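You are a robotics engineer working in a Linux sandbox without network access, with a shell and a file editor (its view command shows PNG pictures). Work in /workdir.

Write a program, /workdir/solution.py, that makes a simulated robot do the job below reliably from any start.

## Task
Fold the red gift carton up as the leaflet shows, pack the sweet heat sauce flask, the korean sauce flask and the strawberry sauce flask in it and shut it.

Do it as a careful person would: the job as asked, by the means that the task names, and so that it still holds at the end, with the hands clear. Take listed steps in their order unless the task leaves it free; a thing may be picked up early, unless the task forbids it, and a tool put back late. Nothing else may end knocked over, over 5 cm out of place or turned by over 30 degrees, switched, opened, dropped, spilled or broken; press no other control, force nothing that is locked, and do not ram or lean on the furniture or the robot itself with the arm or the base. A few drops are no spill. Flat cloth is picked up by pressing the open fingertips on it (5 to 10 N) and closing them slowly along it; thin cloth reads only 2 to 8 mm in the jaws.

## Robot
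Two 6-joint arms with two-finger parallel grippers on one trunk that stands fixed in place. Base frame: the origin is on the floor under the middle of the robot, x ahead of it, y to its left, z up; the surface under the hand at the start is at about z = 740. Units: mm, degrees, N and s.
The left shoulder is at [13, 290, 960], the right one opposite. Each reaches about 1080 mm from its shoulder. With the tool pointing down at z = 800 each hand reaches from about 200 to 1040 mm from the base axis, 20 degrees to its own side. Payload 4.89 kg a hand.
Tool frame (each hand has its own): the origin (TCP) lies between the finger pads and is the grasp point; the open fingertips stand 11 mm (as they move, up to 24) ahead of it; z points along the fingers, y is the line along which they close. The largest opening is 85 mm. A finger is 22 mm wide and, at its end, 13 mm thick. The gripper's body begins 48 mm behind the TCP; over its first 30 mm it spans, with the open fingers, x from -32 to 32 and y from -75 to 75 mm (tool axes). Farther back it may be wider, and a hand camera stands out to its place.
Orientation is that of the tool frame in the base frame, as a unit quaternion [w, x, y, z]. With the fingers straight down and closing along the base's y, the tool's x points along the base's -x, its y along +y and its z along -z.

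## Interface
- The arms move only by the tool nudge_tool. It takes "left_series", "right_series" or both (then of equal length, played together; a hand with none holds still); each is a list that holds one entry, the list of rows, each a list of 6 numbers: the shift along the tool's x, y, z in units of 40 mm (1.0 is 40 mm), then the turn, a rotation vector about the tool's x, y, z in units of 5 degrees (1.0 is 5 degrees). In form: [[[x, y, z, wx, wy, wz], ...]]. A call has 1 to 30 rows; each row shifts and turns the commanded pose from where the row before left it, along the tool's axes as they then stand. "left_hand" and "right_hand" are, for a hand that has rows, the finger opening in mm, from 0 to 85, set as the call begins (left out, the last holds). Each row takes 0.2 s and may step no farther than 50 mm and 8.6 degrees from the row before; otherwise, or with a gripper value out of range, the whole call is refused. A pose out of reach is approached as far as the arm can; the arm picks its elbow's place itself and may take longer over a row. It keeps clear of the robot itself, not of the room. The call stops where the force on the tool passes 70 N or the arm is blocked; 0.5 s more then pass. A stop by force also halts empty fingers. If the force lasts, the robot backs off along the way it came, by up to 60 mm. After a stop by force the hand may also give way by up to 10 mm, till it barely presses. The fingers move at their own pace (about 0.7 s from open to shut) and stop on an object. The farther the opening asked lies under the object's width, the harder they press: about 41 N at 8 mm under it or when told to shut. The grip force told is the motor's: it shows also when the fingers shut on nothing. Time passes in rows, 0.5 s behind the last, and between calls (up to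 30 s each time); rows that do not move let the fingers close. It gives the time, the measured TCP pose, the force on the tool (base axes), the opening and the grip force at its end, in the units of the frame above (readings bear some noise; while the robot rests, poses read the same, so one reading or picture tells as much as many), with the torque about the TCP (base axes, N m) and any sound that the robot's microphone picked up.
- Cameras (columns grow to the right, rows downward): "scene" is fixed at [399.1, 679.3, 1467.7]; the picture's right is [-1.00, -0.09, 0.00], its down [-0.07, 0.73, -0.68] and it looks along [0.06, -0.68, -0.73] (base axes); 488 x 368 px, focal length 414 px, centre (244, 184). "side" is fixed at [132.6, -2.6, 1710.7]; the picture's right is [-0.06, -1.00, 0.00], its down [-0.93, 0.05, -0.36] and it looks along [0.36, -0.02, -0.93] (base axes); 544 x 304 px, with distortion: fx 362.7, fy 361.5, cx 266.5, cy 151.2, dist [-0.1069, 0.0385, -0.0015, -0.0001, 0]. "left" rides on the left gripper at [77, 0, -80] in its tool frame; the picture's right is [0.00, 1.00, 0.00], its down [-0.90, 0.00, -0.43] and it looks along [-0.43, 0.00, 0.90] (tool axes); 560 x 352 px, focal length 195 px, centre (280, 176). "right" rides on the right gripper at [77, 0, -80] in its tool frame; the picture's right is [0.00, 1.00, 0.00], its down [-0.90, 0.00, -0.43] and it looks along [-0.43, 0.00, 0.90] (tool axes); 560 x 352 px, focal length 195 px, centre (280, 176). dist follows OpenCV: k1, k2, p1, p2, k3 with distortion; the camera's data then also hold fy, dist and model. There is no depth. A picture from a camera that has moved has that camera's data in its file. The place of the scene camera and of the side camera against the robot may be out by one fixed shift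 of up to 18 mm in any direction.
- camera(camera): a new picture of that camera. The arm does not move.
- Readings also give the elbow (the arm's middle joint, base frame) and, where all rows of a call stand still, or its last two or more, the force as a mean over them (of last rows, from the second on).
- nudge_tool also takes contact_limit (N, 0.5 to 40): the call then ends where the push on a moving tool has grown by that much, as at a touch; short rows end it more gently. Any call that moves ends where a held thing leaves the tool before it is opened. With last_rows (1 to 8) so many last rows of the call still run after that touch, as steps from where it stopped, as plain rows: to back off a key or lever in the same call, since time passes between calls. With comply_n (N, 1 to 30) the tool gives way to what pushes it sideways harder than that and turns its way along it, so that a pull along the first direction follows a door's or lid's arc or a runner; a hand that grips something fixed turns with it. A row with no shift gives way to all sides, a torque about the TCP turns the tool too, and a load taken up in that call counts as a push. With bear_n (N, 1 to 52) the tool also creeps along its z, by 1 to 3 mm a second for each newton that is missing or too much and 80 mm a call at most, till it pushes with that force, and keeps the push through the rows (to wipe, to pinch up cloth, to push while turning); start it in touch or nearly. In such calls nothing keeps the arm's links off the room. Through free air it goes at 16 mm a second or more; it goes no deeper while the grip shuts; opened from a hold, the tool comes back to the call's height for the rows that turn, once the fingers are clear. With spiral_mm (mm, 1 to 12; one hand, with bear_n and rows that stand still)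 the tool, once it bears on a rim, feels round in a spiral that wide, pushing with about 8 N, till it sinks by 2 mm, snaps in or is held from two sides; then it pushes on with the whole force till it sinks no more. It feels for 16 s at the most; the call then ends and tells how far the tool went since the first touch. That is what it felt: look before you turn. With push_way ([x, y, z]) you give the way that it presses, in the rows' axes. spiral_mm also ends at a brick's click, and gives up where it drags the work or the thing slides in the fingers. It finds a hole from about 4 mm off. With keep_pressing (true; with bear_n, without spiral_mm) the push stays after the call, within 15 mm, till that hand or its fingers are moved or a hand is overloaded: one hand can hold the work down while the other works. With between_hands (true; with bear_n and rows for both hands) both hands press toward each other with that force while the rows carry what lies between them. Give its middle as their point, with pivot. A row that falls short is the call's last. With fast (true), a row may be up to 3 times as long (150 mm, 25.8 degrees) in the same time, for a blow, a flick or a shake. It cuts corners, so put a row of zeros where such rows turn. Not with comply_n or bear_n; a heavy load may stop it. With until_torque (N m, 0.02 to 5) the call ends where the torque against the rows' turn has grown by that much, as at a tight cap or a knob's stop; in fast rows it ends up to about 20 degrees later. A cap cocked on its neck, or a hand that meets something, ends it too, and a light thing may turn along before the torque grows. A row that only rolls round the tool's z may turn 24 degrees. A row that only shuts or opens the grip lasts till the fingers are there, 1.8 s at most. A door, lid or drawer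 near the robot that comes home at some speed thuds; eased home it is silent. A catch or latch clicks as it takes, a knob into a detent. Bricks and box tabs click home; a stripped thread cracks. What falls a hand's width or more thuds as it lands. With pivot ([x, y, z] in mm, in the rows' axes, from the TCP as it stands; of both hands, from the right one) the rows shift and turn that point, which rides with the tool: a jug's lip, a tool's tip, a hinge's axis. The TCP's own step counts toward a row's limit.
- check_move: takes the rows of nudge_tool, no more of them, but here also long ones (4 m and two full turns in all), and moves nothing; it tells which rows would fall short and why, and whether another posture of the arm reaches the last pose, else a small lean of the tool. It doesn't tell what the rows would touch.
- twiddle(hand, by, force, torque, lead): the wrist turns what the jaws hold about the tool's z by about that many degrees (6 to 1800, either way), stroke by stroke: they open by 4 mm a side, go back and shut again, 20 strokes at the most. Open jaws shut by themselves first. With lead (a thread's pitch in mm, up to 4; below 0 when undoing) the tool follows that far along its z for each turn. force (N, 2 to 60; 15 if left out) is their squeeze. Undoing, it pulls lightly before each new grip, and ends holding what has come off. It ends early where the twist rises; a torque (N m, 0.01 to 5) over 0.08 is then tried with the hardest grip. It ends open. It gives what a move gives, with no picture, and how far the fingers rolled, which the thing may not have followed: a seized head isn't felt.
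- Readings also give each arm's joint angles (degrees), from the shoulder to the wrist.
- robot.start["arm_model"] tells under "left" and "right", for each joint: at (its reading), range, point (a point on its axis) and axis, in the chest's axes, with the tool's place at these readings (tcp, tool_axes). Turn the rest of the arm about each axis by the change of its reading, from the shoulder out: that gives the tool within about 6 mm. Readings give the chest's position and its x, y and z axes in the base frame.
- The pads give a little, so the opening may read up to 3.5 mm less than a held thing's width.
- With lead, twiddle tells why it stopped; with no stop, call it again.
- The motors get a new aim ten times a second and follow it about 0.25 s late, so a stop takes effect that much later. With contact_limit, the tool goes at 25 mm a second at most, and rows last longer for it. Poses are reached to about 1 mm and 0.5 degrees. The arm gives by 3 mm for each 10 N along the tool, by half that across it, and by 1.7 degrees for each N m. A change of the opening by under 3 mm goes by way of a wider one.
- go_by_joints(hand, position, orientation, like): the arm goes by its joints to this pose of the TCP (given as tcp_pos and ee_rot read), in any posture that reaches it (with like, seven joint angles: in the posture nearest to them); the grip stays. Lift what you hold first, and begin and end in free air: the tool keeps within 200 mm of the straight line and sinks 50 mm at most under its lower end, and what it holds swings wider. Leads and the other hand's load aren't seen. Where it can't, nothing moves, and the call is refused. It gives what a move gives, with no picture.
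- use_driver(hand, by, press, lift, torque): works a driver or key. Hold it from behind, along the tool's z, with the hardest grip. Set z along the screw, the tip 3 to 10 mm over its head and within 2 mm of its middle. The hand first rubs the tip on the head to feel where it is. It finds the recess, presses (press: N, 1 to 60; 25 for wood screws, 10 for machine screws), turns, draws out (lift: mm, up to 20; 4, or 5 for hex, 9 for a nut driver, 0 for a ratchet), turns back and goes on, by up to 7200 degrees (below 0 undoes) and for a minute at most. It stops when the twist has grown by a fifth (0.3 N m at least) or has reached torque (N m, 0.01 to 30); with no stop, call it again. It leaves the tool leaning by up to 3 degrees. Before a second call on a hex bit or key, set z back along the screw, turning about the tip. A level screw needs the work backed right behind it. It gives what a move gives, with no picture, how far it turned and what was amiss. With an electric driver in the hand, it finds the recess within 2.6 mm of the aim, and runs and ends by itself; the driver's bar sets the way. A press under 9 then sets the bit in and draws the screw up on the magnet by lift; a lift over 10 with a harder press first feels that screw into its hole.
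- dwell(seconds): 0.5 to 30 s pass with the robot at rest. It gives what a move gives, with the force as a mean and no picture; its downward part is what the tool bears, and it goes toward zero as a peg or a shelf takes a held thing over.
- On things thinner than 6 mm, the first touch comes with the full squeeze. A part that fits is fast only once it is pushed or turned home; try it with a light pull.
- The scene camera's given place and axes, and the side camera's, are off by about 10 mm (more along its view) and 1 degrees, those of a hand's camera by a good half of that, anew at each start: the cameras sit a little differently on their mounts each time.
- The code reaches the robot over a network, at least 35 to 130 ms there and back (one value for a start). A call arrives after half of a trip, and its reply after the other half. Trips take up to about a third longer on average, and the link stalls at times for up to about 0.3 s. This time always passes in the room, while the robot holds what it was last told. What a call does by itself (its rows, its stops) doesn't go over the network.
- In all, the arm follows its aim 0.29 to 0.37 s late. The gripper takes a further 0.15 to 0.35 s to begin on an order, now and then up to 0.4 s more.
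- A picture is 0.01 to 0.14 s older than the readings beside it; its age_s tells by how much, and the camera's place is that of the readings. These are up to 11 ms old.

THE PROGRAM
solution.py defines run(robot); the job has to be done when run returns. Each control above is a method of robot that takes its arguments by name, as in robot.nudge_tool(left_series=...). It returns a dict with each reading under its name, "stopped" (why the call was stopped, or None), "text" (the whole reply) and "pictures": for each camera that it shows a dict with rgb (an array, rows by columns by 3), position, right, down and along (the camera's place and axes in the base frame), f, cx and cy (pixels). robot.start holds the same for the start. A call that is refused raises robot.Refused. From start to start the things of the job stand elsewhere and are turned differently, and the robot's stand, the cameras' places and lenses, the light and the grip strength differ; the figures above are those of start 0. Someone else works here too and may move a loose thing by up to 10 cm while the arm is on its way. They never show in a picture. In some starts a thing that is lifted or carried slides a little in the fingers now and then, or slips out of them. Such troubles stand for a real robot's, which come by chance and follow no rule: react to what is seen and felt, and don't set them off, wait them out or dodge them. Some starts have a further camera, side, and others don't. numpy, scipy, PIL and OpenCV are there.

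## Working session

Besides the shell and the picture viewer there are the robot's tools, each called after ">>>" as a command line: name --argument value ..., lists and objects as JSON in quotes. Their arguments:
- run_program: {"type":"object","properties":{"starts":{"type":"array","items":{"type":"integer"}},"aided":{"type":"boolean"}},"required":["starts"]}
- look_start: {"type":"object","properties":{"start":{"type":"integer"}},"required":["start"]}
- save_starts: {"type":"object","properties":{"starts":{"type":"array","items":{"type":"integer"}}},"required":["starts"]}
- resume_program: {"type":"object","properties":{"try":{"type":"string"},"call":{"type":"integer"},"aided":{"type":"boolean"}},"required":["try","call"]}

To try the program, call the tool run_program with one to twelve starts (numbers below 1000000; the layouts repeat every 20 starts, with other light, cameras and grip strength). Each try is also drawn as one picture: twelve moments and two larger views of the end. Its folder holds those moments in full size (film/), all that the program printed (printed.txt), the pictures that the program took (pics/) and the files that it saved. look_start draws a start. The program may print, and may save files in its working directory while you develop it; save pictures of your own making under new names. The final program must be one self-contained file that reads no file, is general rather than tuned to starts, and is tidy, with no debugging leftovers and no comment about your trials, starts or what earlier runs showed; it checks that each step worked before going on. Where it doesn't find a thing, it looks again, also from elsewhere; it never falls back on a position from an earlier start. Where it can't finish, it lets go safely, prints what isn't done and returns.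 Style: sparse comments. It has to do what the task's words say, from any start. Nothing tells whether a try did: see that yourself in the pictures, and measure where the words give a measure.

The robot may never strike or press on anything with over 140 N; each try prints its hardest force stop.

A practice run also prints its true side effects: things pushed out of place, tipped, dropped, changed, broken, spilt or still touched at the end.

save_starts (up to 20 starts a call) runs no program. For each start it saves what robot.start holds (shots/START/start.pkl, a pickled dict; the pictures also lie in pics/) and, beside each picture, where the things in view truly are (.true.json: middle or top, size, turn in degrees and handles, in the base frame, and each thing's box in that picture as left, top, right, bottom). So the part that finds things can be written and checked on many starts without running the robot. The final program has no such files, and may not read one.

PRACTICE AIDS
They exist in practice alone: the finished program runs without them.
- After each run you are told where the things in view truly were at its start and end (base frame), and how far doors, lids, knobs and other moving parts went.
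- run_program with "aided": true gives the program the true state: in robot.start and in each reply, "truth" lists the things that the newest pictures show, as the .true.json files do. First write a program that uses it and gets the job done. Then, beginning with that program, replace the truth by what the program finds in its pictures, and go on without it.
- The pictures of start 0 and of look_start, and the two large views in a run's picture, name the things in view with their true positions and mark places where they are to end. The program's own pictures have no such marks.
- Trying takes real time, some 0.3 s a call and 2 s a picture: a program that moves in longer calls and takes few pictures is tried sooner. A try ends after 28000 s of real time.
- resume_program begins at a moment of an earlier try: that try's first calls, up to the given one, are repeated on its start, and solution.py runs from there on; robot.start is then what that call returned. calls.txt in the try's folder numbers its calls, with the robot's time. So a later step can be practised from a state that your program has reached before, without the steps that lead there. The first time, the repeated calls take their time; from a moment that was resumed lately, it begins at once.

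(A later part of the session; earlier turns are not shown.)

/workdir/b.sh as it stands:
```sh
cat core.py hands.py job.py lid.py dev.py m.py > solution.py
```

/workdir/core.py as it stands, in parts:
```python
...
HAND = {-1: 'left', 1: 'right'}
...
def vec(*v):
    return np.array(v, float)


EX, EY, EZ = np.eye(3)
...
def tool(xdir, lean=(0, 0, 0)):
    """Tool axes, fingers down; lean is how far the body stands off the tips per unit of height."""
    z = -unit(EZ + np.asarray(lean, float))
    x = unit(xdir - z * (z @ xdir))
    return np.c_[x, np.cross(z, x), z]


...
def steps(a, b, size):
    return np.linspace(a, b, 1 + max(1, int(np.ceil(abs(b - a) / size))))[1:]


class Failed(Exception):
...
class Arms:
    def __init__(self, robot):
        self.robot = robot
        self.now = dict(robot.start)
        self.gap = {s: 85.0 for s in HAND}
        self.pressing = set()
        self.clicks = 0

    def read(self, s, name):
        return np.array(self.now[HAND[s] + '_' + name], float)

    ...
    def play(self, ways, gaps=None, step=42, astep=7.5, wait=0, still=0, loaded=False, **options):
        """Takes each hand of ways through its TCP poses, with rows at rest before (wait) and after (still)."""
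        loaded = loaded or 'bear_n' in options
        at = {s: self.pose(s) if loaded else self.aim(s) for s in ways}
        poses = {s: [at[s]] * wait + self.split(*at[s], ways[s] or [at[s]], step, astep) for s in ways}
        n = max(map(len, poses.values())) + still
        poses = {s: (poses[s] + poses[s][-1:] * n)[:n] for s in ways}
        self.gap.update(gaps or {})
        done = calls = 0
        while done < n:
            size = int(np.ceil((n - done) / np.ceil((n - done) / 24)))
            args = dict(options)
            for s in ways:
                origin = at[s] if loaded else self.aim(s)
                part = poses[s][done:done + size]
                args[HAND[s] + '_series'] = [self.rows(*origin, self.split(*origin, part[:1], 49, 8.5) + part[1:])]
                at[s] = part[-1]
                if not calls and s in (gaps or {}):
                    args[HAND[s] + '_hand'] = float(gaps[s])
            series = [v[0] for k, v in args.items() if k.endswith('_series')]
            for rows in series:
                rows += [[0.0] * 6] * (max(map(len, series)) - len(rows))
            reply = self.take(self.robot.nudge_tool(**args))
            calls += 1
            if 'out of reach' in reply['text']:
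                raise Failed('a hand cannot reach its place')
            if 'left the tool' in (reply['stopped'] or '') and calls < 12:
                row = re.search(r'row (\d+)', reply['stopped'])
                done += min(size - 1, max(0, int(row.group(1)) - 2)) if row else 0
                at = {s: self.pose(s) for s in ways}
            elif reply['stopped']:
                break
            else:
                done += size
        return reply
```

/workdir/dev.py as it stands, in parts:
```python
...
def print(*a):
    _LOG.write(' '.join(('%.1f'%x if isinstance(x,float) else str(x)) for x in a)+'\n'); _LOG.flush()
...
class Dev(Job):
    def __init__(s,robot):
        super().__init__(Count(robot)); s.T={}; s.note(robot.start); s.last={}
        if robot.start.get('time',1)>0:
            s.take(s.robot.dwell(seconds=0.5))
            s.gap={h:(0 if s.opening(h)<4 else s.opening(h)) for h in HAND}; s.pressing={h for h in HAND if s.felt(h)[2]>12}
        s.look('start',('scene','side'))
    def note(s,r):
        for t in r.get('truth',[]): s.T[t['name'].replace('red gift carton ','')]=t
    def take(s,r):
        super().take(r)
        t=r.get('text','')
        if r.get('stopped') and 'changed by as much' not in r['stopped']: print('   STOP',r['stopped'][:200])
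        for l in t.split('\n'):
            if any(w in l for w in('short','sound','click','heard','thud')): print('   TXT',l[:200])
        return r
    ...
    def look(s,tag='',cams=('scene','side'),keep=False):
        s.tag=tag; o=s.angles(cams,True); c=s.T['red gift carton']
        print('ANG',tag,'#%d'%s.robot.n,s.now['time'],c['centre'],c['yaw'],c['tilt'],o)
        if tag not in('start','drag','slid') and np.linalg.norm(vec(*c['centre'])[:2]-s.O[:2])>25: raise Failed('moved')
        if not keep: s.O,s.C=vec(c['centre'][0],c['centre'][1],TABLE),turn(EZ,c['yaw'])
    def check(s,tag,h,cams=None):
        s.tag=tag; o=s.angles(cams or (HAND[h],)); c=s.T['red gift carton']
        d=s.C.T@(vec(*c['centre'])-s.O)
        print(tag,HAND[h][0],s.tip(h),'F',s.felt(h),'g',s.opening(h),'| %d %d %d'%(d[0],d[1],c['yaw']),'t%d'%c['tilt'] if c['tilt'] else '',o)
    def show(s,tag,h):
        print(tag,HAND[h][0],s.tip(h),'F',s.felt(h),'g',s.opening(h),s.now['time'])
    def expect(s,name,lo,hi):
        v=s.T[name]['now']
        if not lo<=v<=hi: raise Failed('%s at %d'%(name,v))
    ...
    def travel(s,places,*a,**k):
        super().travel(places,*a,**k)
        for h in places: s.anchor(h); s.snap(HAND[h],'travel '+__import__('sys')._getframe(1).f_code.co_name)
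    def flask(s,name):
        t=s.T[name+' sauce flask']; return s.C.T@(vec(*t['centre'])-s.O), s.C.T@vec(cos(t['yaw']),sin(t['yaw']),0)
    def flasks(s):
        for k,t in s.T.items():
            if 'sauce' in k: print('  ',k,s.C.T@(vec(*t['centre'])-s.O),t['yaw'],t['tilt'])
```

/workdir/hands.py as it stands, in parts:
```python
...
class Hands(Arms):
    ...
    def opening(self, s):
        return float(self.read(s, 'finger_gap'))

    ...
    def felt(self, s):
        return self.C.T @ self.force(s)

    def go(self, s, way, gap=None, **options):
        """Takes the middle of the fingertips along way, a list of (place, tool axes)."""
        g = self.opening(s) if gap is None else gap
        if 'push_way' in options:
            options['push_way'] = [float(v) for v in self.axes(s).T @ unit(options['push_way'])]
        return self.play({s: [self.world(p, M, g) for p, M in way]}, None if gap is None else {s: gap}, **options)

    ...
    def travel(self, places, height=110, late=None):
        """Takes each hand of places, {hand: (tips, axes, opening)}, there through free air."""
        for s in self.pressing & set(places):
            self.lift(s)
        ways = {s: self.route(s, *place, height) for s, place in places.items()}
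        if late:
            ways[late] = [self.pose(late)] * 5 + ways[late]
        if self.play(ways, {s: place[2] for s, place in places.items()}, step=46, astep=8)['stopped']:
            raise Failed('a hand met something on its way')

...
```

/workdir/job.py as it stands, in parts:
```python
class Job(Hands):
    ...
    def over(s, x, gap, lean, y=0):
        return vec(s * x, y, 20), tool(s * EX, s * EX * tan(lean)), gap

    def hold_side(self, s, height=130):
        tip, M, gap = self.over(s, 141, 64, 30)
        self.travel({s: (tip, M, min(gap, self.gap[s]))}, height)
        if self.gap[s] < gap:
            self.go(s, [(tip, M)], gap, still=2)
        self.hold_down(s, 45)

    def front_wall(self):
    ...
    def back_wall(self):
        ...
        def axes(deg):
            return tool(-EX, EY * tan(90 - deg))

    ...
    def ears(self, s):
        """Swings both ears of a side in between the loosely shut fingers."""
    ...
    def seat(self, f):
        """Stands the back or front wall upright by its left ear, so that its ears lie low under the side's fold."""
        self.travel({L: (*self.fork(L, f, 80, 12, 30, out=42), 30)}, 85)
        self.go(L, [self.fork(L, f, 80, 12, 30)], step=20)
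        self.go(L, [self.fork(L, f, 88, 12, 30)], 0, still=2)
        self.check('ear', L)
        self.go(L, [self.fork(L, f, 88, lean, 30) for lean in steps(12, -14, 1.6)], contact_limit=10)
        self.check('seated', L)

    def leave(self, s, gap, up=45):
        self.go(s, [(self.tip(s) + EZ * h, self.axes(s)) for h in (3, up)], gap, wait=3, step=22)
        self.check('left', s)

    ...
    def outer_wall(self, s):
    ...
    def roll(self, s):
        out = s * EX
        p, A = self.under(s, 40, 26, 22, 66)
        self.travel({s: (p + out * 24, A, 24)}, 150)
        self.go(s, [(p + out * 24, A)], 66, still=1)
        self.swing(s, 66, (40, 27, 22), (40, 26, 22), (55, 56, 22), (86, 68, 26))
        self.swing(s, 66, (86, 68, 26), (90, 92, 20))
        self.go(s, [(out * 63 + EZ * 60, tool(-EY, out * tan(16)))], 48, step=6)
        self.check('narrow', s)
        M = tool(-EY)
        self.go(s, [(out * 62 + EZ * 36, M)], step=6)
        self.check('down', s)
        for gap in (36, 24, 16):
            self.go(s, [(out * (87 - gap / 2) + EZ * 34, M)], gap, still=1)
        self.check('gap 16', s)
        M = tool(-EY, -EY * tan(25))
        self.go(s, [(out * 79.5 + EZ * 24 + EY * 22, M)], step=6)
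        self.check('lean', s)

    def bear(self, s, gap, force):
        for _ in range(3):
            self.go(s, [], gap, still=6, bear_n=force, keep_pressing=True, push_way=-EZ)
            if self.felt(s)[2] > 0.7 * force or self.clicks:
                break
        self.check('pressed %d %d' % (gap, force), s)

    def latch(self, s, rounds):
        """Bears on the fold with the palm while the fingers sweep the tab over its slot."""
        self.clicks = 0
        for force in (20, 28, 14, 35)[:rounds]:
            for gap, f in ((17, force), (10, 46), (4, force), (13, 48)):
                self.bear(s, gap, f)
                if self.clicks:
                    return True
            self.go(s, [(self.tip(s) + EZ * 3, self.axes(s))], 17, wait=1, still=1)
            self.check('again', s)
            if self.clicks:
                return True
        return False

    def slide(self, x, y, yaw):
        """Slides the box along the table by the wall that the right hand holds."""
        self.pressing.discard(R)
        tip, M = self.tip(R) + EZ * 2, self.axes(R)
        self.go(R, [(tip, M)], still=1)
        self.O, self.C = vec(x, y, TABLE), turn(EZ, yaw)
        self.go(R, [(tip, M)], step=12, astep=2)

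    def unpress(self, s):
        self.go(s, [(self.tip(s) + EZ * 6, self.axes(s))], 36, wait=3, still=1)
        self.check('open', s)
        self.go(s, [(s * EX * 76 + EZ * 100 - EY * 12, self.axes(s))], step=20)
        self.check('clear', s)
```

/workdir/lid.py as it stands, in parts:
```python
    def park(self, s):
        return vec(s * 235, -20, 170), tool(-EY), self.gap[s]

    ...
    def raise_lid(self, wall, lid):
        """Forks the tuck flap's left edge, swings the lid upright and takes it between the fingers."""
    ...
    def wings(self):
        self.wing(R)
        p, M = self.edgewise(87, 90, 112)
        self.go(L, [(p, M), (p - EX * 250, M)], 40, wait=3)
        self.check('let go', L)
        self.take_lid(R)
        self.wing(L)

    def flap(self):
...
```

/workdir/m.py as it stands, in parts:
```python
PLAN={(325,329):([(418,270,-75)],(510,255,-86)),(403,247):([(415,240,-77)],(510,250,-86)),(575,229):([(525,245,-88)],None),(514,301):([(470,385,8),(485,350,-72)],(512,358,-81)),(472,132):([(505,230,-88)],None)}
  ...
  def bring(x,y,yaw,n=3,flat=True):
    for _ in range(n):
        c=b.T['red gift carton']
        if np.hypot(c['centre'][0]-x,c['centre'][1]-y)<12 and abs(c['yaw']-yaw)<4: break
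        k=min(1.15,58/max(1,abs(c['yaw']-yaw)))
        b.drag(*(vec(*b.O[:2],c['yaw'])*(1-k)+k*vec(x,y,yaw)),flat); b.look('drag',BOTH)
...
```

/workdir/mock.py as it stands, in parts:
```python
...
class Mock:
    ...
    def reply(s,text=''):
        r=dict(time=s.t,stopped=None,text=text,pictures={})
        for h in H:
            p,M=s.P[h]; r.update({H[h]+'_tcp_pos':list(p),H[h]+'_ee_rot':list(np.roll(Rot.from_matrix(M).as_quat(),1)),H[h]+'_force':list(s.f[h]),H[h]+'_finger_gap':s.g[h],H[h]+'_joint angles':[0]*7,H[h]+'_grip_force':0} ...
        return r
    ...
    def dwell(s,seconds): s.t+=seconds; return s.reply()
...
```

```bash
cd /workdir && python3 - <<'E'
import re
def sub(f,a,b):
    s=open(f).read(); assert s.count(a)==1,(f,a,s.count(a)); open(f,'w').write(s.replace(a,b))
sub('core.py',"self.pressing = set()","self.pressing = {}")
sub('core.py',"""            size = int(np.ceil((n - done) / np.ceil((n - done) / 24)))
""","""            self.keep_hold(ways)
            size = int(np.ceil((n - done) / np.ceil((n - done) / 24)))
""")
sub('core.py',"""            if 'left the tool' in (reply['stopped'] or '') and calls < 12:
                row = re.search(r'row (\\d+)', reply['stopped'])
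""","""            stop = reply['stopped'] or ''
            if calls < 12 and ('left the tool' in stop or any('(%s hand)' % HAND[s] in stop for s in HAND if s not in ways)):
                row = re.search(r'row (\\d+)', stop)
""")
sub('core.py',"elif reply['stopped']:","elif stop:")
sub('hands.py',"for s in self.pressing & set(places):","for s in set(self.pressing) & set(places):")
sub('hands.py',"""        for _ in range(3):
            self.go(s, [(tip, M)])
            if not self.go(s, [], still=10, bear_n=force, keep_pressing=True, push_way=-EZ)['stopped'] and self.felt(s)[2] > force / 3:
                self.pressing.add(s)
                return
            force *= 0.85
        raise Failed('a hand cannot hold the carton down')

    def lift(self, s):
        self.pressing.discard(s)
""","""        self.press(s, tip, M, force)

    def press(self, s, tip, M, force):
        for _ in range(4):
            if self.tip(s)[2] > tip[2] + 1:
                self.go(s, [(tip, M)])
            if not self.go(s, [], still=10, bear_n=force, keep_pressing=True, push_way=-EZ)['stopped'] and self.felt(s)[2] > force / 3:
                self.pressing[s] = tip, M, force
                return
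            force *= 0.85
        raise Failed('a hand cannot hold the carton down')

    def keep_hold(self, moving):
        for s in set(self.pressing) - set(moving):
            if self.felt(s)[2] < 5:
                tip, M, force = self.pressing.pop(s)
                self.show('hold lost', s)
                self.press(s, tip, M, max(0.85 * force, 20))

    def lift(self, s):
        self.pressing.pop(s, None)
""")
sub('job.py',"""        self.check('narrow', s)
        M = tool(-EY)
""","""        self.check('narrow', s)

    def tuck(self, s):
        out, M = s * EX, tool(-EY)
        self.clicks = 0
""")
sub('job.py',"""        self.clicks = 0
        for force in (20, 28, 14, 35)[:rounds]:""","""        for force in (20, 28, 14, 35)[:rounds]:""")
sub('job.py',"        self.pressing.discard(R)\n","")
sub('job.py',"steps(12, -14, 1.6)], contact_limit=10)","steps(12, -14, 1.6)], contact_limit=6)")
sub('dev.py',"s.pressing={h for h in HAND if s.felt(h)[2]>12}","s.pressing={h:(s.tip(h)+EZ*2,s.axes(h),40) for h in HAND if s.felt(h)[2]>12}")
sub('dev.py',"""        if robot.start.get('time',1)>0:
            s.take(s.robot.dwell(seconds=0.5))
            s.gap={h:(0 if s.opening(h)<4 else s.opening(h)) for h in HAND}; s.pressing={h:(s.tip(h)+EZ*2,s.axes(h),40) for h in HAND if s.felt(h)[2]>12}
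        s.look('start',('scene','side'))
""","""        s.resumed=robot.start.get('time',1)>0
        if s.resumed: s.take(s.robot.dwell(seconds=0.5))
        s.look('start',('scene','side'))
        if s.resumed: s.gap={h:(0 if s.opening(h)<4 else s.opening(h)) for h in HAND}; s.pressing={h:(s.tip(h)+EZ*2,s.axes(h),40) for h in HAND if s.felt(h)[2]>12}
""")
s=open('m.py').read()
a=s.index("  try:")
s=s[:a]+'''  def first():
    A,B=PLAN[tuple(int(v) for v in b.T['red gift carton']['centre'][:2])]
    b.play({s:[(vec(420,85-s*215,1000),tool(-EX))] for s in HAND}); b.look('survey',BOTH)
    for P in A: bring(*P,n=1 if P!=A[-1] else 3)
    for k in range(3):
        b.travel({s:(vec(s*150,30*k,130),tool((-EY,s*EX,s*EX+EY)[k]),85) for s in HAND},100)
    b.back_wall(); b.look('back'); b.expect('back wall',70,110)
    if B: bring(*B,n=2,flat=False)
    b.front_wall(); b.look('front'); b.expect('front wall',70,110)
    b.travel({R:b.over(R,141,64,30)},110); b.hold_side(R,10)
    b.ears(L); b.look('left ears'); b.hold_side(L); b.ears(R); b.look('right ears')
    b.outer_wall(L); b.look('left outer'); b.outer_wall(R); b.look('right outer')
  def sides():
    b.roll(R); b.seat(-1); b.leave(L,26); b.seat(1); b.tuck(R)
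    if not b.latch(R,4): raise Failed('no click')
    b.bear(R,0,35); b.leave(L,26)
    b.roll(L); b.tuck(L)
    if not b.latch(L,4): raise Failed('no click')
    b.unpress(L); b.travel({L:b.park(L)},150)
    b.slide(525,235,-88); b.unpress(R); b.travel({R:b.park(R)},150); b.look('slid',BOTH+('side',))
    b.expect('left outer wall',85,95); b.expect('right outer wall',85,95)
  def pack():
    for k,name in enumerate(('sweet heat','korean','strawberry')):
        b.pack(*b.flask(name),k); b.check('packed',R)
    b.flasks(); b.look('packed')
  def lid():
    b.expect('back wall',78,110)
    w=b.T['back wall']['now']
    b.raise_lid(w,w+b.T['lid']['now'])
    b.wings(); b.look('wings')
  def shut():
    b.flap(); b.look('flap')
    b.shut(); b.travel({s:b.park(s) for s in HAND},150); b.look('shut',BOTH+('side',)); b.flasks()
  try:
    for f in (first,sides,pack,lid,shut)[FROM*b.resumed:]: f()
  except Failed as e: print('FAILED',e)
FROM=1
'''
open('m.py','w').write(s)
E
./b.sh; timeout 500 python3 mock.py 1 2>&1 | tail -15; grep -n "ANG right outer" runs/042_start*/log.txt; sed -n 250,264p runs/042_start38/calls.txt; cat mock.py | head -70
```

```text
start 1
    371 sides.seat.travel      arms 18 knuck-knuck@-34,0,105
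    395 sides.tuck             arms 23 knuck-knuck@61,0,57
    420 sides.tuck             arms 30 knuck-knuck@-62,0,57
  end 593 s 247 calls 184 pictures []
runs/042_start27/log.txt:61:ANG right outer #257 366.9 [526.0, 256.0, 741.0] -86.0 0 bw=73 fw=77 lbe=78 lfe=77 low=35 rbe=77 rfe=77 riw=26 row=35
runs/042_start33/log.txt:69:ANG right outer #290 398.0 [519.0, 363.0, 741.0] -80.0 0 bw=73 fw=78 lbe=77 lfe=77 low=36 rbe=77 rfe=77 riw=27 row=38
runs/042_start38/log.txt:60:ANG right outer #258 359.1 [544.0, 247.0, 741.0] -85.0 0 bw=72 fw=77 lbe=75 lfe=75 liw=26 low=36 rbe=75 rfe=76 riw=26
250 350.3 s nudge_tool
251 351.3 s go_by_joints
252 351.3 s camera
253 352.6 s nudge_tool
254 358.1 s nudge_tool
255 358.2 s camera
256 359.1 s nudge_tool
257 359.2 s camera
258 359.2 s camera
259 360.8 s nudge_tool
260 361.7 s go_by_joints
261 361.8 s camera
262 363.7 s nudge_tool
263 366.8 s nudge_tool
264 366.9 s camera
"""kinematic stand-in for the robot: catches code errors, refusals and near collisions"""
import numpy as np,sys,pickle,kin,os,json,glob
from scipy.spatial.transform import Rotation as Rot
H={-1:'left',1:'right'}
class Refused(Exception): pass
class Mock:
    Refused=Refused
    def __init__(s,n):
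        s.start=pickle.load(open(f'/workdir/shots/{n}/start.pkl','rb')); s.t=0; s.calls=0; s.w={}; s.pics=0
        s.T={t['name']:t for f in glob.glob(f'/workdir/shots/{n}/pics/*.true.json') for t in json.load(open(f))['things']}
        s.start['truth']=list(s.T.values())
        s.P={h:(np.array(s.start[H[h]+'_tcp_pos']),Rot.from_quat(np.roll(s.start[H[h]+'_ee_rot'],-1)).as_matrix()) for h in H}
        s.g={h:85. for h in H}; s.f={h:np.zeros(3) for h in H}; s.K={h:kin.ik(h,*s.P[h]) for h in H}; s.step=None
    def frames(s):
        f=sys._getframe(); o=[]
        while f:
            if 'solution' in f.f_code.co_filename: o.append(f)
            f=f.f_back
        return o[::-1]
    def job(s): return [f.f_locals['self'] for f in s.frames() if 'self' in f.f_locals and hasattr(f.f_locals['self'],'O')] or [f.f_locals['s'] for f in s.frames() if hasattr(f.f_locals.get('s'),'O')]
    def reply(s,text=''):
        r=dict(time=s.t,stopped=None,text=text,pictures={})
        for h in H:
            p,M=s.P[h]; r.update({H[h]+'_tcp_pos':list(p),H[h]+'_ee_rot':list(np.roll(Rot.from_matrix(M).as_quat(),1)),H[h]+'_force':list(s.f[h]),H[h]+'_finger_gap':s.g[h],H[h]+'_joint angles':[0]*7,H[h]+'_grip_force':0})
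        return r
    def note(s,k,v,t,at):
        if k not in s.w or v<s.w[k][0]: s.w[k]=(v,t,at)
    def flush(s):
        lim=dict(reach=15,own=70,wrist=33,low=10,q7=6,sing=18,q4=3,arms=33,jump=-25,deep=-2790)
        o='  '.join('%s %d %s@%d,%d,%d'%(k,v,t,*at) for k,(v,t,at) in s.w.items() if v<lim[k]); s.w={}
        if o: print('  %5.0f %-22s'%(s.t,s.step),o)
    def nudge_tool(s,left_series=None,right_series=None,left_hand=None,right_hand=None,**o):
        names=[f.f_code.co_name for f in s.frames()]; name='.'.join([n for n in names[1:] if n not in('play','go','<lambda>','f','<module>')][:3])
        if name!=s.step: s.flush(); s.step=name
        S={h:v[0] for h,v in((-1,left_series),(1,right_series)) if v}; n={len(v) for v in S.values()}; assert len(n)==1; n=n.pop(); assert 1<=n<=30
        for h,g in((-1,left_hand),(1,right_hand)):
            if g is not None: assert 0<=g<=85 and h in S; s.g[h]=max(g,50 if 'pack' in names and g==0 else 0)
        J=s.job()[0]
        for h in S:
            p,M=s.P[h]; s.P[h]=(p-M@(M.T@s.f[h]*np.array([.15,.15,.3])),M); s.f[h]=np.zeros(3)
        for i in range(n):
            for h in S:
                r=np.array(S[h][i]); assert np.isfinite(r).all() and np.linalg.norm(r[:3])*40<=50 and np.linalg.norm(r[3:])*5<=8.6,(name,r)
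                p,M=s.P[h]; s.P[h]=(p+M@r[:3]*40,M@Rot.from_rotvec(np.radians(r[3:]*5)).as_matrix())
                old=s.K[h]['q']; k=s.K[h]=kin.ik(h,*s.P[h]); t=H[h][0]; at=J.C.T@(s.P[h][0]-J.O)
                s.note('reach',817-k['D'],t,at); a=kin.own(k); s.note('own',a[0],t+a[1],at); a=kin.low(k); s.note('low',a[0],t+a[1],at); a=kin.wrist(k); s.note('wrist',a[0],t+a[1],at)
                s.note('q7',175-abs(k['q'][5]),t,at); s.note('sing',90-abs(k['q'][4]-90),t,at); a=kin.deep(k); s.note('deep',-a[0],t+a[1],at); s.note('q4',164-k['q'][2],t,at); s.note('jump',-abs(k['q']-old).max(),t,at)
            if i%2==(n-1)%2: s.note('arms',*kin.apart(s.K[-1],s.K[1]),at)
        if 'bear_n' in o:
            for h in S:
                p,M=s.P[h]; s.f[h]=-M@np.array(o.get('push_way',[0,0,1.]))*o['bear_n']
        s.t+=n*.2+.7; s.calls+=1
        return s.reply('click' if 'latch' in names and s.g[list(S)[0]]<12 else '')
    def go_by_joints(s,**a): s.t+=1; return s.reply()
    def dwell(s,seconds): s.t+=seconds; return s.reply()
    def camera(s,camera):
        s.pics+=1; r=s.reply(); J=s.job()[0]; c=s.T['red gift carton']
        if J.O[2]: c.update(centre=[*J.O[:2],741],yaw=np.degrees(np.arctan2(J.C[1,0],J.C[0,0])))
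        for k,v in dict(front_wall=88,back_wall=85,left_outer_wall=90,right_outer_wall=90,lid=-42).items(): k='red gift carton '+k.replace('_',' '); s.T[k]=dict(name=k,now=v)
        r['truth']=list(s.T.values()); r['pictures']={camera:dict(rgb=np.zeros((4,4,3),np.uint8))}; return r
if __name__=='__main__':
    os.chdir('/tmp'); src=open('/workdir/solution.py').read()
    for n in sys.argv[1:]:
        print('start',n); g={}; exec(compile(src,'solution.py','exec'),g); m=Mock(int(n)); g['run'](m); m.flush(); print('  end',round(m.t),'s',m.calls,'calls',m.pics,'pictures',[l for l in open('/tmp/log.txt') if 'FAIL' in l])
```

>>> run_program --starts '[21,27,38,33]' --aided true

```text
start 21: the program ran to its end; ended at 460 s after 337 calls; force stops 0; side effects: gift box left back ear is still touched; gift box right roll is still touched; picture: runs/043_start21/film.png
truly, at the start (base frame, mm): red gift carton middle [325.0, 329.0, 741.0], turned -74.0 degrees; sweet heat sauce flask middle [464.0, -120.0, 752.0], turned 74.0 degrees; red gift carton inside top [328.0, 330.0, 743.0], turned -74.0 degrees; korean sauce flask middle [387.0, -93.0, 752.0], turned 67.0 degrees; strawberry sauce flask middle [309.0, -66.0, 752.0], turned 73.0 degrees; red gift carton tuck flap middle [569.0, 398.0, 741.0], turned to -0.0 degrees (shut 90.0, open 0.0); red gift carton left lid wing middle [463.0, 470.0, 741.0], turned to 0.0 degrees (shut 90.0, open 0.0); gift carton leaflet middle [717.0, -50.0, 873.0], turned -93.0 degrees; red gift carton lid middle [490.0, 376.0, 741.0], turned to -0.0 degrees (shut 90.0, open 0.0); red gift carton left back ear middle [379.0, 451.0, 741.0], turned to 0.0 degrees (shut 90.0, open 0.0); red gift carton back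 wall middle [408.0, 353.0, 741.0], turned to -0.0 degrees (shut 90.0, open 0.0); red gift carton right lid wing middle [516.0, 281.0, 741.0], turned to 0.0 degrees (shut 90.0, open 0.0); green napkin middle [714.0, 691.0, 755.0]; cream flask tray middle [386.0, -95.0, 747.0], turned 71.0 degrees; red gift carton right back ear middle [435.0, 253.0, 741.0], turned to 0.0 degrees (shut 90.0, open 0.0); red gift carton left outer wall middle [292.0, 444.0, 741.0], turned to 0.0 degrees (shut 90.0, open 0.0)
truly, at the end (base frame, mm): red gift carton middle [524.0, 258.0, 742.0], turned -83.0 degrees; sweet heat sauce flask middle [464.0, -120.0, 752.0], turned 74.0 degrees; red gift carton inside top [528.0, 258.0, 744.0], turned -83.0 degrees; korean sauce flask middle [387.0, -93.0, 752.0], turned 67.0 degrees; strawberry sauce flask middle [309.0, -66.0, 752.0], turned 73.0 degrees; red gift carton right outer wall middle [534.0, 174.0, 777.0], turned to 89.8 degrees (shut 90.0, open 0.0); red gift carton right inner wall middle [533.0, 181.0, 780.0], turned to 108.2 degrees (shut 90.0, open 0.0); red gift carton right back ear middle [561.0, 181.0, 775.0], turned to 89.5 degrees (shut 90.0, open 0.0); red gift carton right front ear middle [506.0, 174.0, 775.0], turned to 89.5 degrees (shut 90.0, open 0.0); red gift carton left back ear middle [542.0, 341.0, 777.0], turned to 86.9 degrees (shut 90.0, open 0.0); red gift carton right wall top middle [533.0, 177.0, 814.0], turned to 70.9 degrees (shut 90.0, open 0.0); red gift carton left front ear middle [486.0, 335.0, 777.0], turned to 84.8 degrees (shut 90.0, open 0.0); red gift carton left outer wall middle [510.0, 372.0, 759.0], turned to 26.2 degrees (shut 90.0, open 0.0); red gift carton left wall top middle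 [506.0, 406.0, 777.0], turned to 1.1 degrees (shut 90.0, open 0.0); red gift carton left lid wing middle [596.0, 364.0, 850.0], turned to 0.2 degrees (shut 90.0, open 0.0); red gift carton left inner wall middle [503.0, 430.0, 806.0], turned to 25.5 degrees (shut 90.0, open 0.0)
truly, parts that move: red gift carton tuck flap turns from 90 (shut) to 0 (open) degrees: -0 at the start, -17 to 66.6 on the way, 2.1 at the end; red gift carton left lid wing turns from 90 (shut) to 0 (open) degrees: 0 at the start, 0 to 0.4 on the way, 0.2 at the end; red gift carton lid turns from 90 (shut) to 0 (open) degrees: -0 at the start, -85.9 to 5.7 on the way, -46.2 at the end; red gift carton left back ear turns from 90 (shut) to 0 (open) degrees: 0 at the start, -78.8 to 147.3 on the way, 86.9 at the end; red gift carton back wall turns from 90 (shut) to 0 (open) degrees: -0 at the start, -0 to 166.5 on the way, 91.1 at the end; red gift carton right lid wing turns from 90 (shut) to 0 (open) degrees: 0 at the start, 0 to 0.2 on the way, 0.1 at the end; red gift carton right back ear turns from 90 (shut) to 0 (open) degrees: 0 at the start, -78.8 to 146.7 on the way, 89.5 at the end; red gift carton left outer wall turns from 90 (shut) to 0 (open) degrees: 0 at the start, -0.3 to 44.2 on the way, 26.2 at the end

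start 27: the program ran to its end; ended at 457 s after 334 calls; force stops 0; side effects: gift box left back ear is still touched; gift box right roll is still touched; gift box right inner is still touched; picture: runs/043_start27/film.png
truly, at the start (base frame, mm): red gift carton middle [403.0, 247.0, 741.0], turned -81.0 degrees; sweet heat sauce flask middle [509.0, -207.0, 752.0], turned 54.0 degrees; red gift carton inside top [407.0, 248.0, 743.0], turned -81.0 degrees; korean sauce flask middle [445.0, -155.0, 752.0], turned 47.0 degrees; strawberry sauce flask middle [381.0, -103.0, 752.0], turned 53.0 degrees; gift carton leaflet middle [716.0, -97.0, 873.0], turned -89.0 degrees; red gift carton back wall middle [489.0, 260.0, 741.0], turned to -0.0 degrees (shut 90.0, open 0.0); cream flask tray middle [443.0, -157.0, 747.0], turned 51.0 degrees; red gift carton lid middle [573.0, 274.0, 741.0], turned to -0.0 degrees (shut 90.0, open 0.0); red gift carton right back ear middle [503.0, 159.0, 741.0], turned to 0.0 degrees (shut 90.0, open 0.0); red gift carton left back ear middle [471.0, 362.0, 741.0], turned to 0.0 degrees (shut 90.0, open 0.0); red gift carton right lid wing middle [587.0, 176.0, 741.0], turned to 0.0 degrees (shut 90.0, open 0.0); red gift carton left lid wing middle [557.0, 370.0, 741.0], turned to 0.0 degrees (shut 90.0, open 0.0); red gift carton right outer wall middle [421.0, 129.0, 741.0], turned to 0.0 degrees (shut 90.0, open 0.0); red gift carton tuck flap middle [654.0, 286.0, 741.0], turned to -0.0 degrees (shut 90.0, open 0.0); red gift carton left outer wall middle [384.0, 365.0, 741.0], turned to 0.0 degrees (shut 90.0, open 0.0)
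truly, at the end (base frame, mm): red gift carton middle [529.0, 253.0, 742.0], turned -83.0 degrees; sweet heat sauce flask middle [509.0, -207.0, 752.0], turned 54.0 degrees; red gift carton inside top [533.0, 253.0, 743.0], turned -83.0 degrees; korean sauce flask middle [445.0, -155.0, 752.0], turned 47.0 degrees; strawberry sauce flask middle [381.0, -103.0, 752.0], turned 53.0 degrees; red gift carton right outer wall middle [539.0, 170.0, 777.0], turned to 89.7 degrees (shut 90.0, open 0.0); red gift carton right inner wall middle [538.0, 178.0, 780.0], turned to 106.4 degrees (shut 90.0, open 0.0); red gift carton right back ear middle [567.0, 177.0, 775.0], turned to 89.5 degrees (shut 90.0, open 0.0); red gift carton right front ear middle [511.0, 170.0, 775.0], turned to 89.5 degrees (shut 90.0, open 0.0); red gift carton left back ear middle [547.0, 337.0, 775.0], turned to 84.9 degrees (shut 90.0, open 0.0); red gift carton right wall top middle [539.0, 173.0, 814.0], turned to 69.9 degrees (shut 90.0, open 0.0); red gift carton left front ear middle [491.0, 331.0, 775.0], turned to 84.6 degrees (shut 90.0, open 0.0); red gift carton left outer wall middle [515.0, 367.0, 757.0], turned to 25.8 degrees (shut 90.0, open 0.0); red gift carton left wall top middle [511.0, 402.0, 774.0], turned to 1.1 degrees (shut 90.0, open 0.0); red gift carton left lid wing middle [601.0, 360.0, 849.0], turned to 0.0 degrees (shut 90.0, open 0.0); red gift carton left inner wall middle [508.0, 426.0, 803.0], turned to 25.8 degrees (shut 90.0, open 0.0)
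truly, parts that move: red gift carton back wall turns from 90 (shut) to 0 (open) degrees: -0 at the start, -0.1 to 166.1 on the way, 91.2 at the end; red gift carton lid turns from 90 (shut) to 0 (open) degrees: -0 at the start, -85.6 to 5.4 on the way, -45.3 at the end; red gift carton right back ear turns from 90 (shut) to 0 (open) degrees: 0 at the start, -78.8 to 145.5 on the way, 89.5 at the end; red gift carton left back ear turns from 90 (shut) to 0 (open) degrees: 0 at the start, -78.8 to 150.3 on the way, 84.9 at the end; red gift carton right lid wing turns from 90 (shut) to 0 (open) degrees: 0 at the start, 0 to 0.1 on the way, 0 at the end; red gift carton left lid wing turns from 90 (shut) to 0 (open) degrees: 0 at the start, 0 to 0 on the way, 0 at the end; red gift carton right outer wall turns from 90 (shut) to 0 (open) degrees: 0 at the start, -0.7 to 92.3 on the way, 89.7 at the end; red gift carton tuck flap turns from 90 (shut) to 0 (open) degrees: -0 at the start, -16.9 to 63.2 on the way, 1.8 at the end

start 38: the program ran to its end; ended at 664 s after 495 calls; force stops 0; side effects: none; picture: runs/043_start38/film.png
truly, at the start (base frame, mm): red gift carton middle [575.0, 229.0, 741.0], turned -63.0 degrees; sweet heat sauce flask middle [484.0, -228.0, 752.0], turned -56.0 degrees; red gift carton inside top [579.0, 231.0, 743.0], turned -63.0 degrees; korean sauce flask middle [554.0, -185.0, 752.0], turned -63.0 degrees; strawberry sauce flask middle [624.0, -142.0, 752.0], turned -57.0 degrees; cream flask tray middle [552.0, -183.0, 747.0], turned -59.0 degrees; red gift carton left outer wall middle [521.0, 335.0, 741.0], turned to 0.0 degrees (shut 90.0, open 0.0); red gift carton front wall middle [498.0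, 190.0, 741.0], turned to -0.0 degrees (shut 90.0, open 0.0); red gift carton left front ear middle [452.0, 282.0, 741.0], turned to -0.0 degrees (shut 90.0, open 0.0); red gift carton back wall middle [653.0, 269.0, 741.0], turned to -0.0 degrees (shut 90.0, open 0.0); red gift carton left back ear middle [605.0, 359.0, 741.0], turned to 0.0 degrees (shut 90.0, open 0.0); red gift carton left wall top middle [503.0, 370.0, 741.0], turned to -0.0 degrees (shut 90.0, open 0.0); red gift carton left inner wall middle [486.0, 403.0, 741.0], turned to -0.0 degrees (shut 90.0, open 0.0); red gift carton right outer wall middle [629.0, 123.0, 741.0], turned to 0.0 degrees (shut 90.0, open 0.0); red gift carton right front ear middle [545.0, 99.0, 741.0], turned to -0.0 degrees (shut 90.0, open 0.0); red gift carton right back ear middle [698.0, 176.0, 741.0], turned to 0.0 degrees (shut 90.0, open 0.0)
truly, at the end (base frame, mm): red gift carton middle [490.0, 209.0, 741.0], turned -56.0 degrees; sweet heat sauce flask middle [492.0, 212.0, 751.0], turned -59.0 degrees; red gift carton inside top [493.0, 211.0, 743.0], turned -56.0 degrees; korean sauce flask middle [486.0, 208.0, 768.0], turned -63.0 degrees; strawberry sauce flask middle [489.0, 206.0, 785.0], turned -61.0 degrees; red gift carton right lid wing middle [545.0, 158.0, 858.0], turned to 87.1 degrees (shut 90.0, open 0.0); red gift carton right wall top middle [534.0, 142.0, 812.0], turned to 92.8 degrees (shut 90.0, open 0.0); red gift carton left lid wing middle [463.0, 282.0, 858.0], turned to 82.4 degrees (shut 90.0, open 0.0); red gift carton right front ear middle [509.0, 126.0, 776.0], turned to 89.4 degrees (shut 90.0, open 0.0); red gift carton right outer wall middle [536.0, 139.0, 777.0], turned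 to 89.6 degrees (shut 90.0, open 0.0); red gift carton tuck flap middle [494.0, 212.0, 918.0], turned to 70.8 degrees (shut 90.0, open 0.0); red gift carton left wall top middle [445.0, 276.0, 812.0], turned to 93.8 degrees (shut 90.0, open 0.0); red gift carton lid middle [526.0, 233.0, 862.0], turned to 6.5 degrees (shut 90.0, open 0.0); red gift carton left outer wall middle [443.0, 278.0, 777.0], turned to 89.6 degrees (shut 90.0, open 0.0); cream flask tray middle [552.0, -183.0, 747.0], turned -59.0 degrees; red gift carton left inner wall middle [447.0, 272.0, 777.0], turned to 85.6 degrees (shut 90.0, open 0.0)
truly, parts that move: red gift carton left outer wall turns from 90 (shut) to 0 (open) degrees: 0 at the start, -0.2 to 90.5 on the way, 89.6 at the end; red gift carton front wall turns from 90 (shut) to 0 (open) degrees: -0 at the start, -0 to 166.1 on the way, 88.5 at the end; red gift carton left front ear turns from 90 (shut) to 0 (open) degrees: -0 at the start, -78.8 to 148.3 on the way, 89.4 at the end; red gift carton back wall turns from 90 (shut) to 0 (open) degrees: -0 at the start, -0 to 166.2 on the way, 91.1 at the end; red gift carton left back ear turns from 90 (shut) to 0 (open) degrees: 0 at the start, -78.8 to 147 on the way, 89.5 at the end; red gift carton left wall top turns from 90 (shut) to 0 (open) degrees: -0 at the start, -0 to 95 on the way, 93.8 at the end; red gift carton left inner wall turns from 90 (shut) to 0 (open) degrees: -0 at the start, -0.1 to 138.6 on the way, 85.6 at the end; red gift carton right outer wall turns from 90 (shut) to 0 (open) degrees: 0 at the start, -4.6 to 92.6 on the way, 89.6 at the end

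start 33: the program ran to its end; ended at 546 s after 410 calls; force stops 1, the hardest at 72 N; side effects: gift box front is still touched; gift box left front ear is still touched; gift box right side is still touched; gift box right roll is still touched; gift box right inner is still touched; gift box left inner is still touched; picture: runs/043_start33/film.png
truly, at the start (base frame, mm): red gift carton middle [514.0, 301.0, 741.0], turned 8.0 degrees; sweet heat sauce flask middle [552.0, -7.0, 752.0], turned 78.0 degrees; red gift carton inside top [514.0, 305.0, 743.0], turned 8.0 degrees; korean sauce flask middle [473.0, 14.0, 752.0], turned 71.0 degrees; strawberry sauce flask middle [393.0, 36.0, 752.0], turned 77.0 degrees; gift carton leaflet middle [752.0, -62.0, 873.0], turned -95.0 degrees; cream flask tray middle [472.0, 12.0, 747.0], turned 75.0 degrees; red gift carton front wall middle [526.0, 215.0, 741.0], turned to -0.0 degrees (shut 90.0, open 0.0); red gift carton back wall middle [502.0, 387.0, 741.0], turned to -0.0 degrees (shut 90.0, open 0.0); red gift carton lid middle [491.0, 472.0, 741.0], turned to -0.0 degrees (shut 90.0, open 0.0); red gift carton right front ear middle [628.0, 230.0, 741.0], turned to -0.0 degrees (shut 90.0, open 0.0); red gift carton right back ear middle [604.0, 399.0, 741.0], turned to 0.0 degrees (shut 90.0, open 0.0); red gift carton left back ear middle [401.0, 372.0, 741.0], turned to 0.0 degrees (shut 90.0, open 0.0); red gift carton left front ear middle [424.0, 202.0, 741.0], turned to -0.0 degrees (shut 90.0, open 0.0); red gift carton right lid wing middle [588.0, 484.0, 741.0], turned to 0.0 degrees (shut 90.0, open 0.0); red gift carton left lid wing middle [394.0, 458.0, 741.0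], turned to 0.0 degrees (shut 90.0, open 0.0)
truly, at the end (base frame, mm): red gift carton middle [536.0, 363.0, 742.0], turned -79.0 degrees; sweet heat sauce flask middle [552.0, -7.0, 752.0], turned 78.0 degrees; korean sauce flask middle [473.0, 14.0, 752.0], turned 71.0 degrees; strawberry sauce flask middle [393.0, 36.0, 752.0], turned 77.0 degrees; red gift carton right outer wall middle [552.0, 281.0, 778.0], turned to 90.0 degrees (shut 90.0, open 0.0); red gift carton right inner wall middle [550.0, 287.0, 778.0], turned to 87.4 degrees (shut 90.0, open 0.0); red gift carton left front ear middle [493.0, 435.0, 775.0], turned to 91.7 degrees (shut 90.0, open 0.0); red gift carton right front ear middle [523.0, 279.0, 776.0], turned to 89.5 degrees (shut 90.0, open 0.0); red gift carton right back ear middle [579.0, 289.0, 776.0], turned to 89.5 degrees (shut 90.0, open 0.0); red gift carton left back ear middle [549.0, 446.0, 775.0], turned to 91.7 degrees (shut 90.0, open 0.0); red gift carton right wall top middle [551.0, 285.0, 813.0], turned to 93.1 degrees (shut 90.0, open 0.0); red gift carton left inner wall middle [514.0, 478.0, 746.0], turned to 73.9 degrees (shut 90.0, open 0.0); red gift carton left outer wall middle [514.0, 480.0, 741.0], turned to 0.3 degrees (shut 90.0, open 0.0); red gift carton left wall top middle [508.0, 513.0, 745.0], turned to 108.8 degrees (shut 90.0, open 0.0); red gift carton front wall middle [486.0, 353.0, 777.0], turned to 90.1 degrees (shut 90.0, open 0.0); red gift carton back wall middle [587.0, 372.0, 778.0], turned to 90.4 degrees (shut 90.0, open 0.0)
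truly, parts that move: red gift carton front wall turns from 90 (shut) to 0 (open) degrees: -0 at the start, -0.1 to 166 on the way, 90.1 at the end; red gift carton back wall turns from 90 (shut) to 0 (open) degrees: -0 at the start, -0.1 to 166.5 on the way, 90.4 at the end; red gift carton lid turns from 90 (shut) to 0 (open) degrees: -0 at the start, -85 to 5.7 on the way, -43.8 at the end; red gift carton right front ear turns from 90 (shut) to 0 (open) degrees: -0 at the start, -78.8 to 145.5 on the way, 89.5 at the end; red gift carton right back ear turns from 90 (shut) to 0 (open) degrees: 0 at the start, -78.8 to 146.9 on the way, 89.5 at the end; red gift carton left back ear turns from 90 (shut) to 0 (open) degrees: 0 at the start, -78.8 to 147.8 on the way, 91.7 at the end; red gift carton left front ear turns from 90 (shut) to 0 (open) degrees: -0 at the start, -78.8 to 148.2 on the way, 91.7 at the end; red gift carton right lid wing turns from 90 (shut) to 0 (open) degrees: 0 at the start, 0 to 0.3 on the way, 0.2 at the end
```

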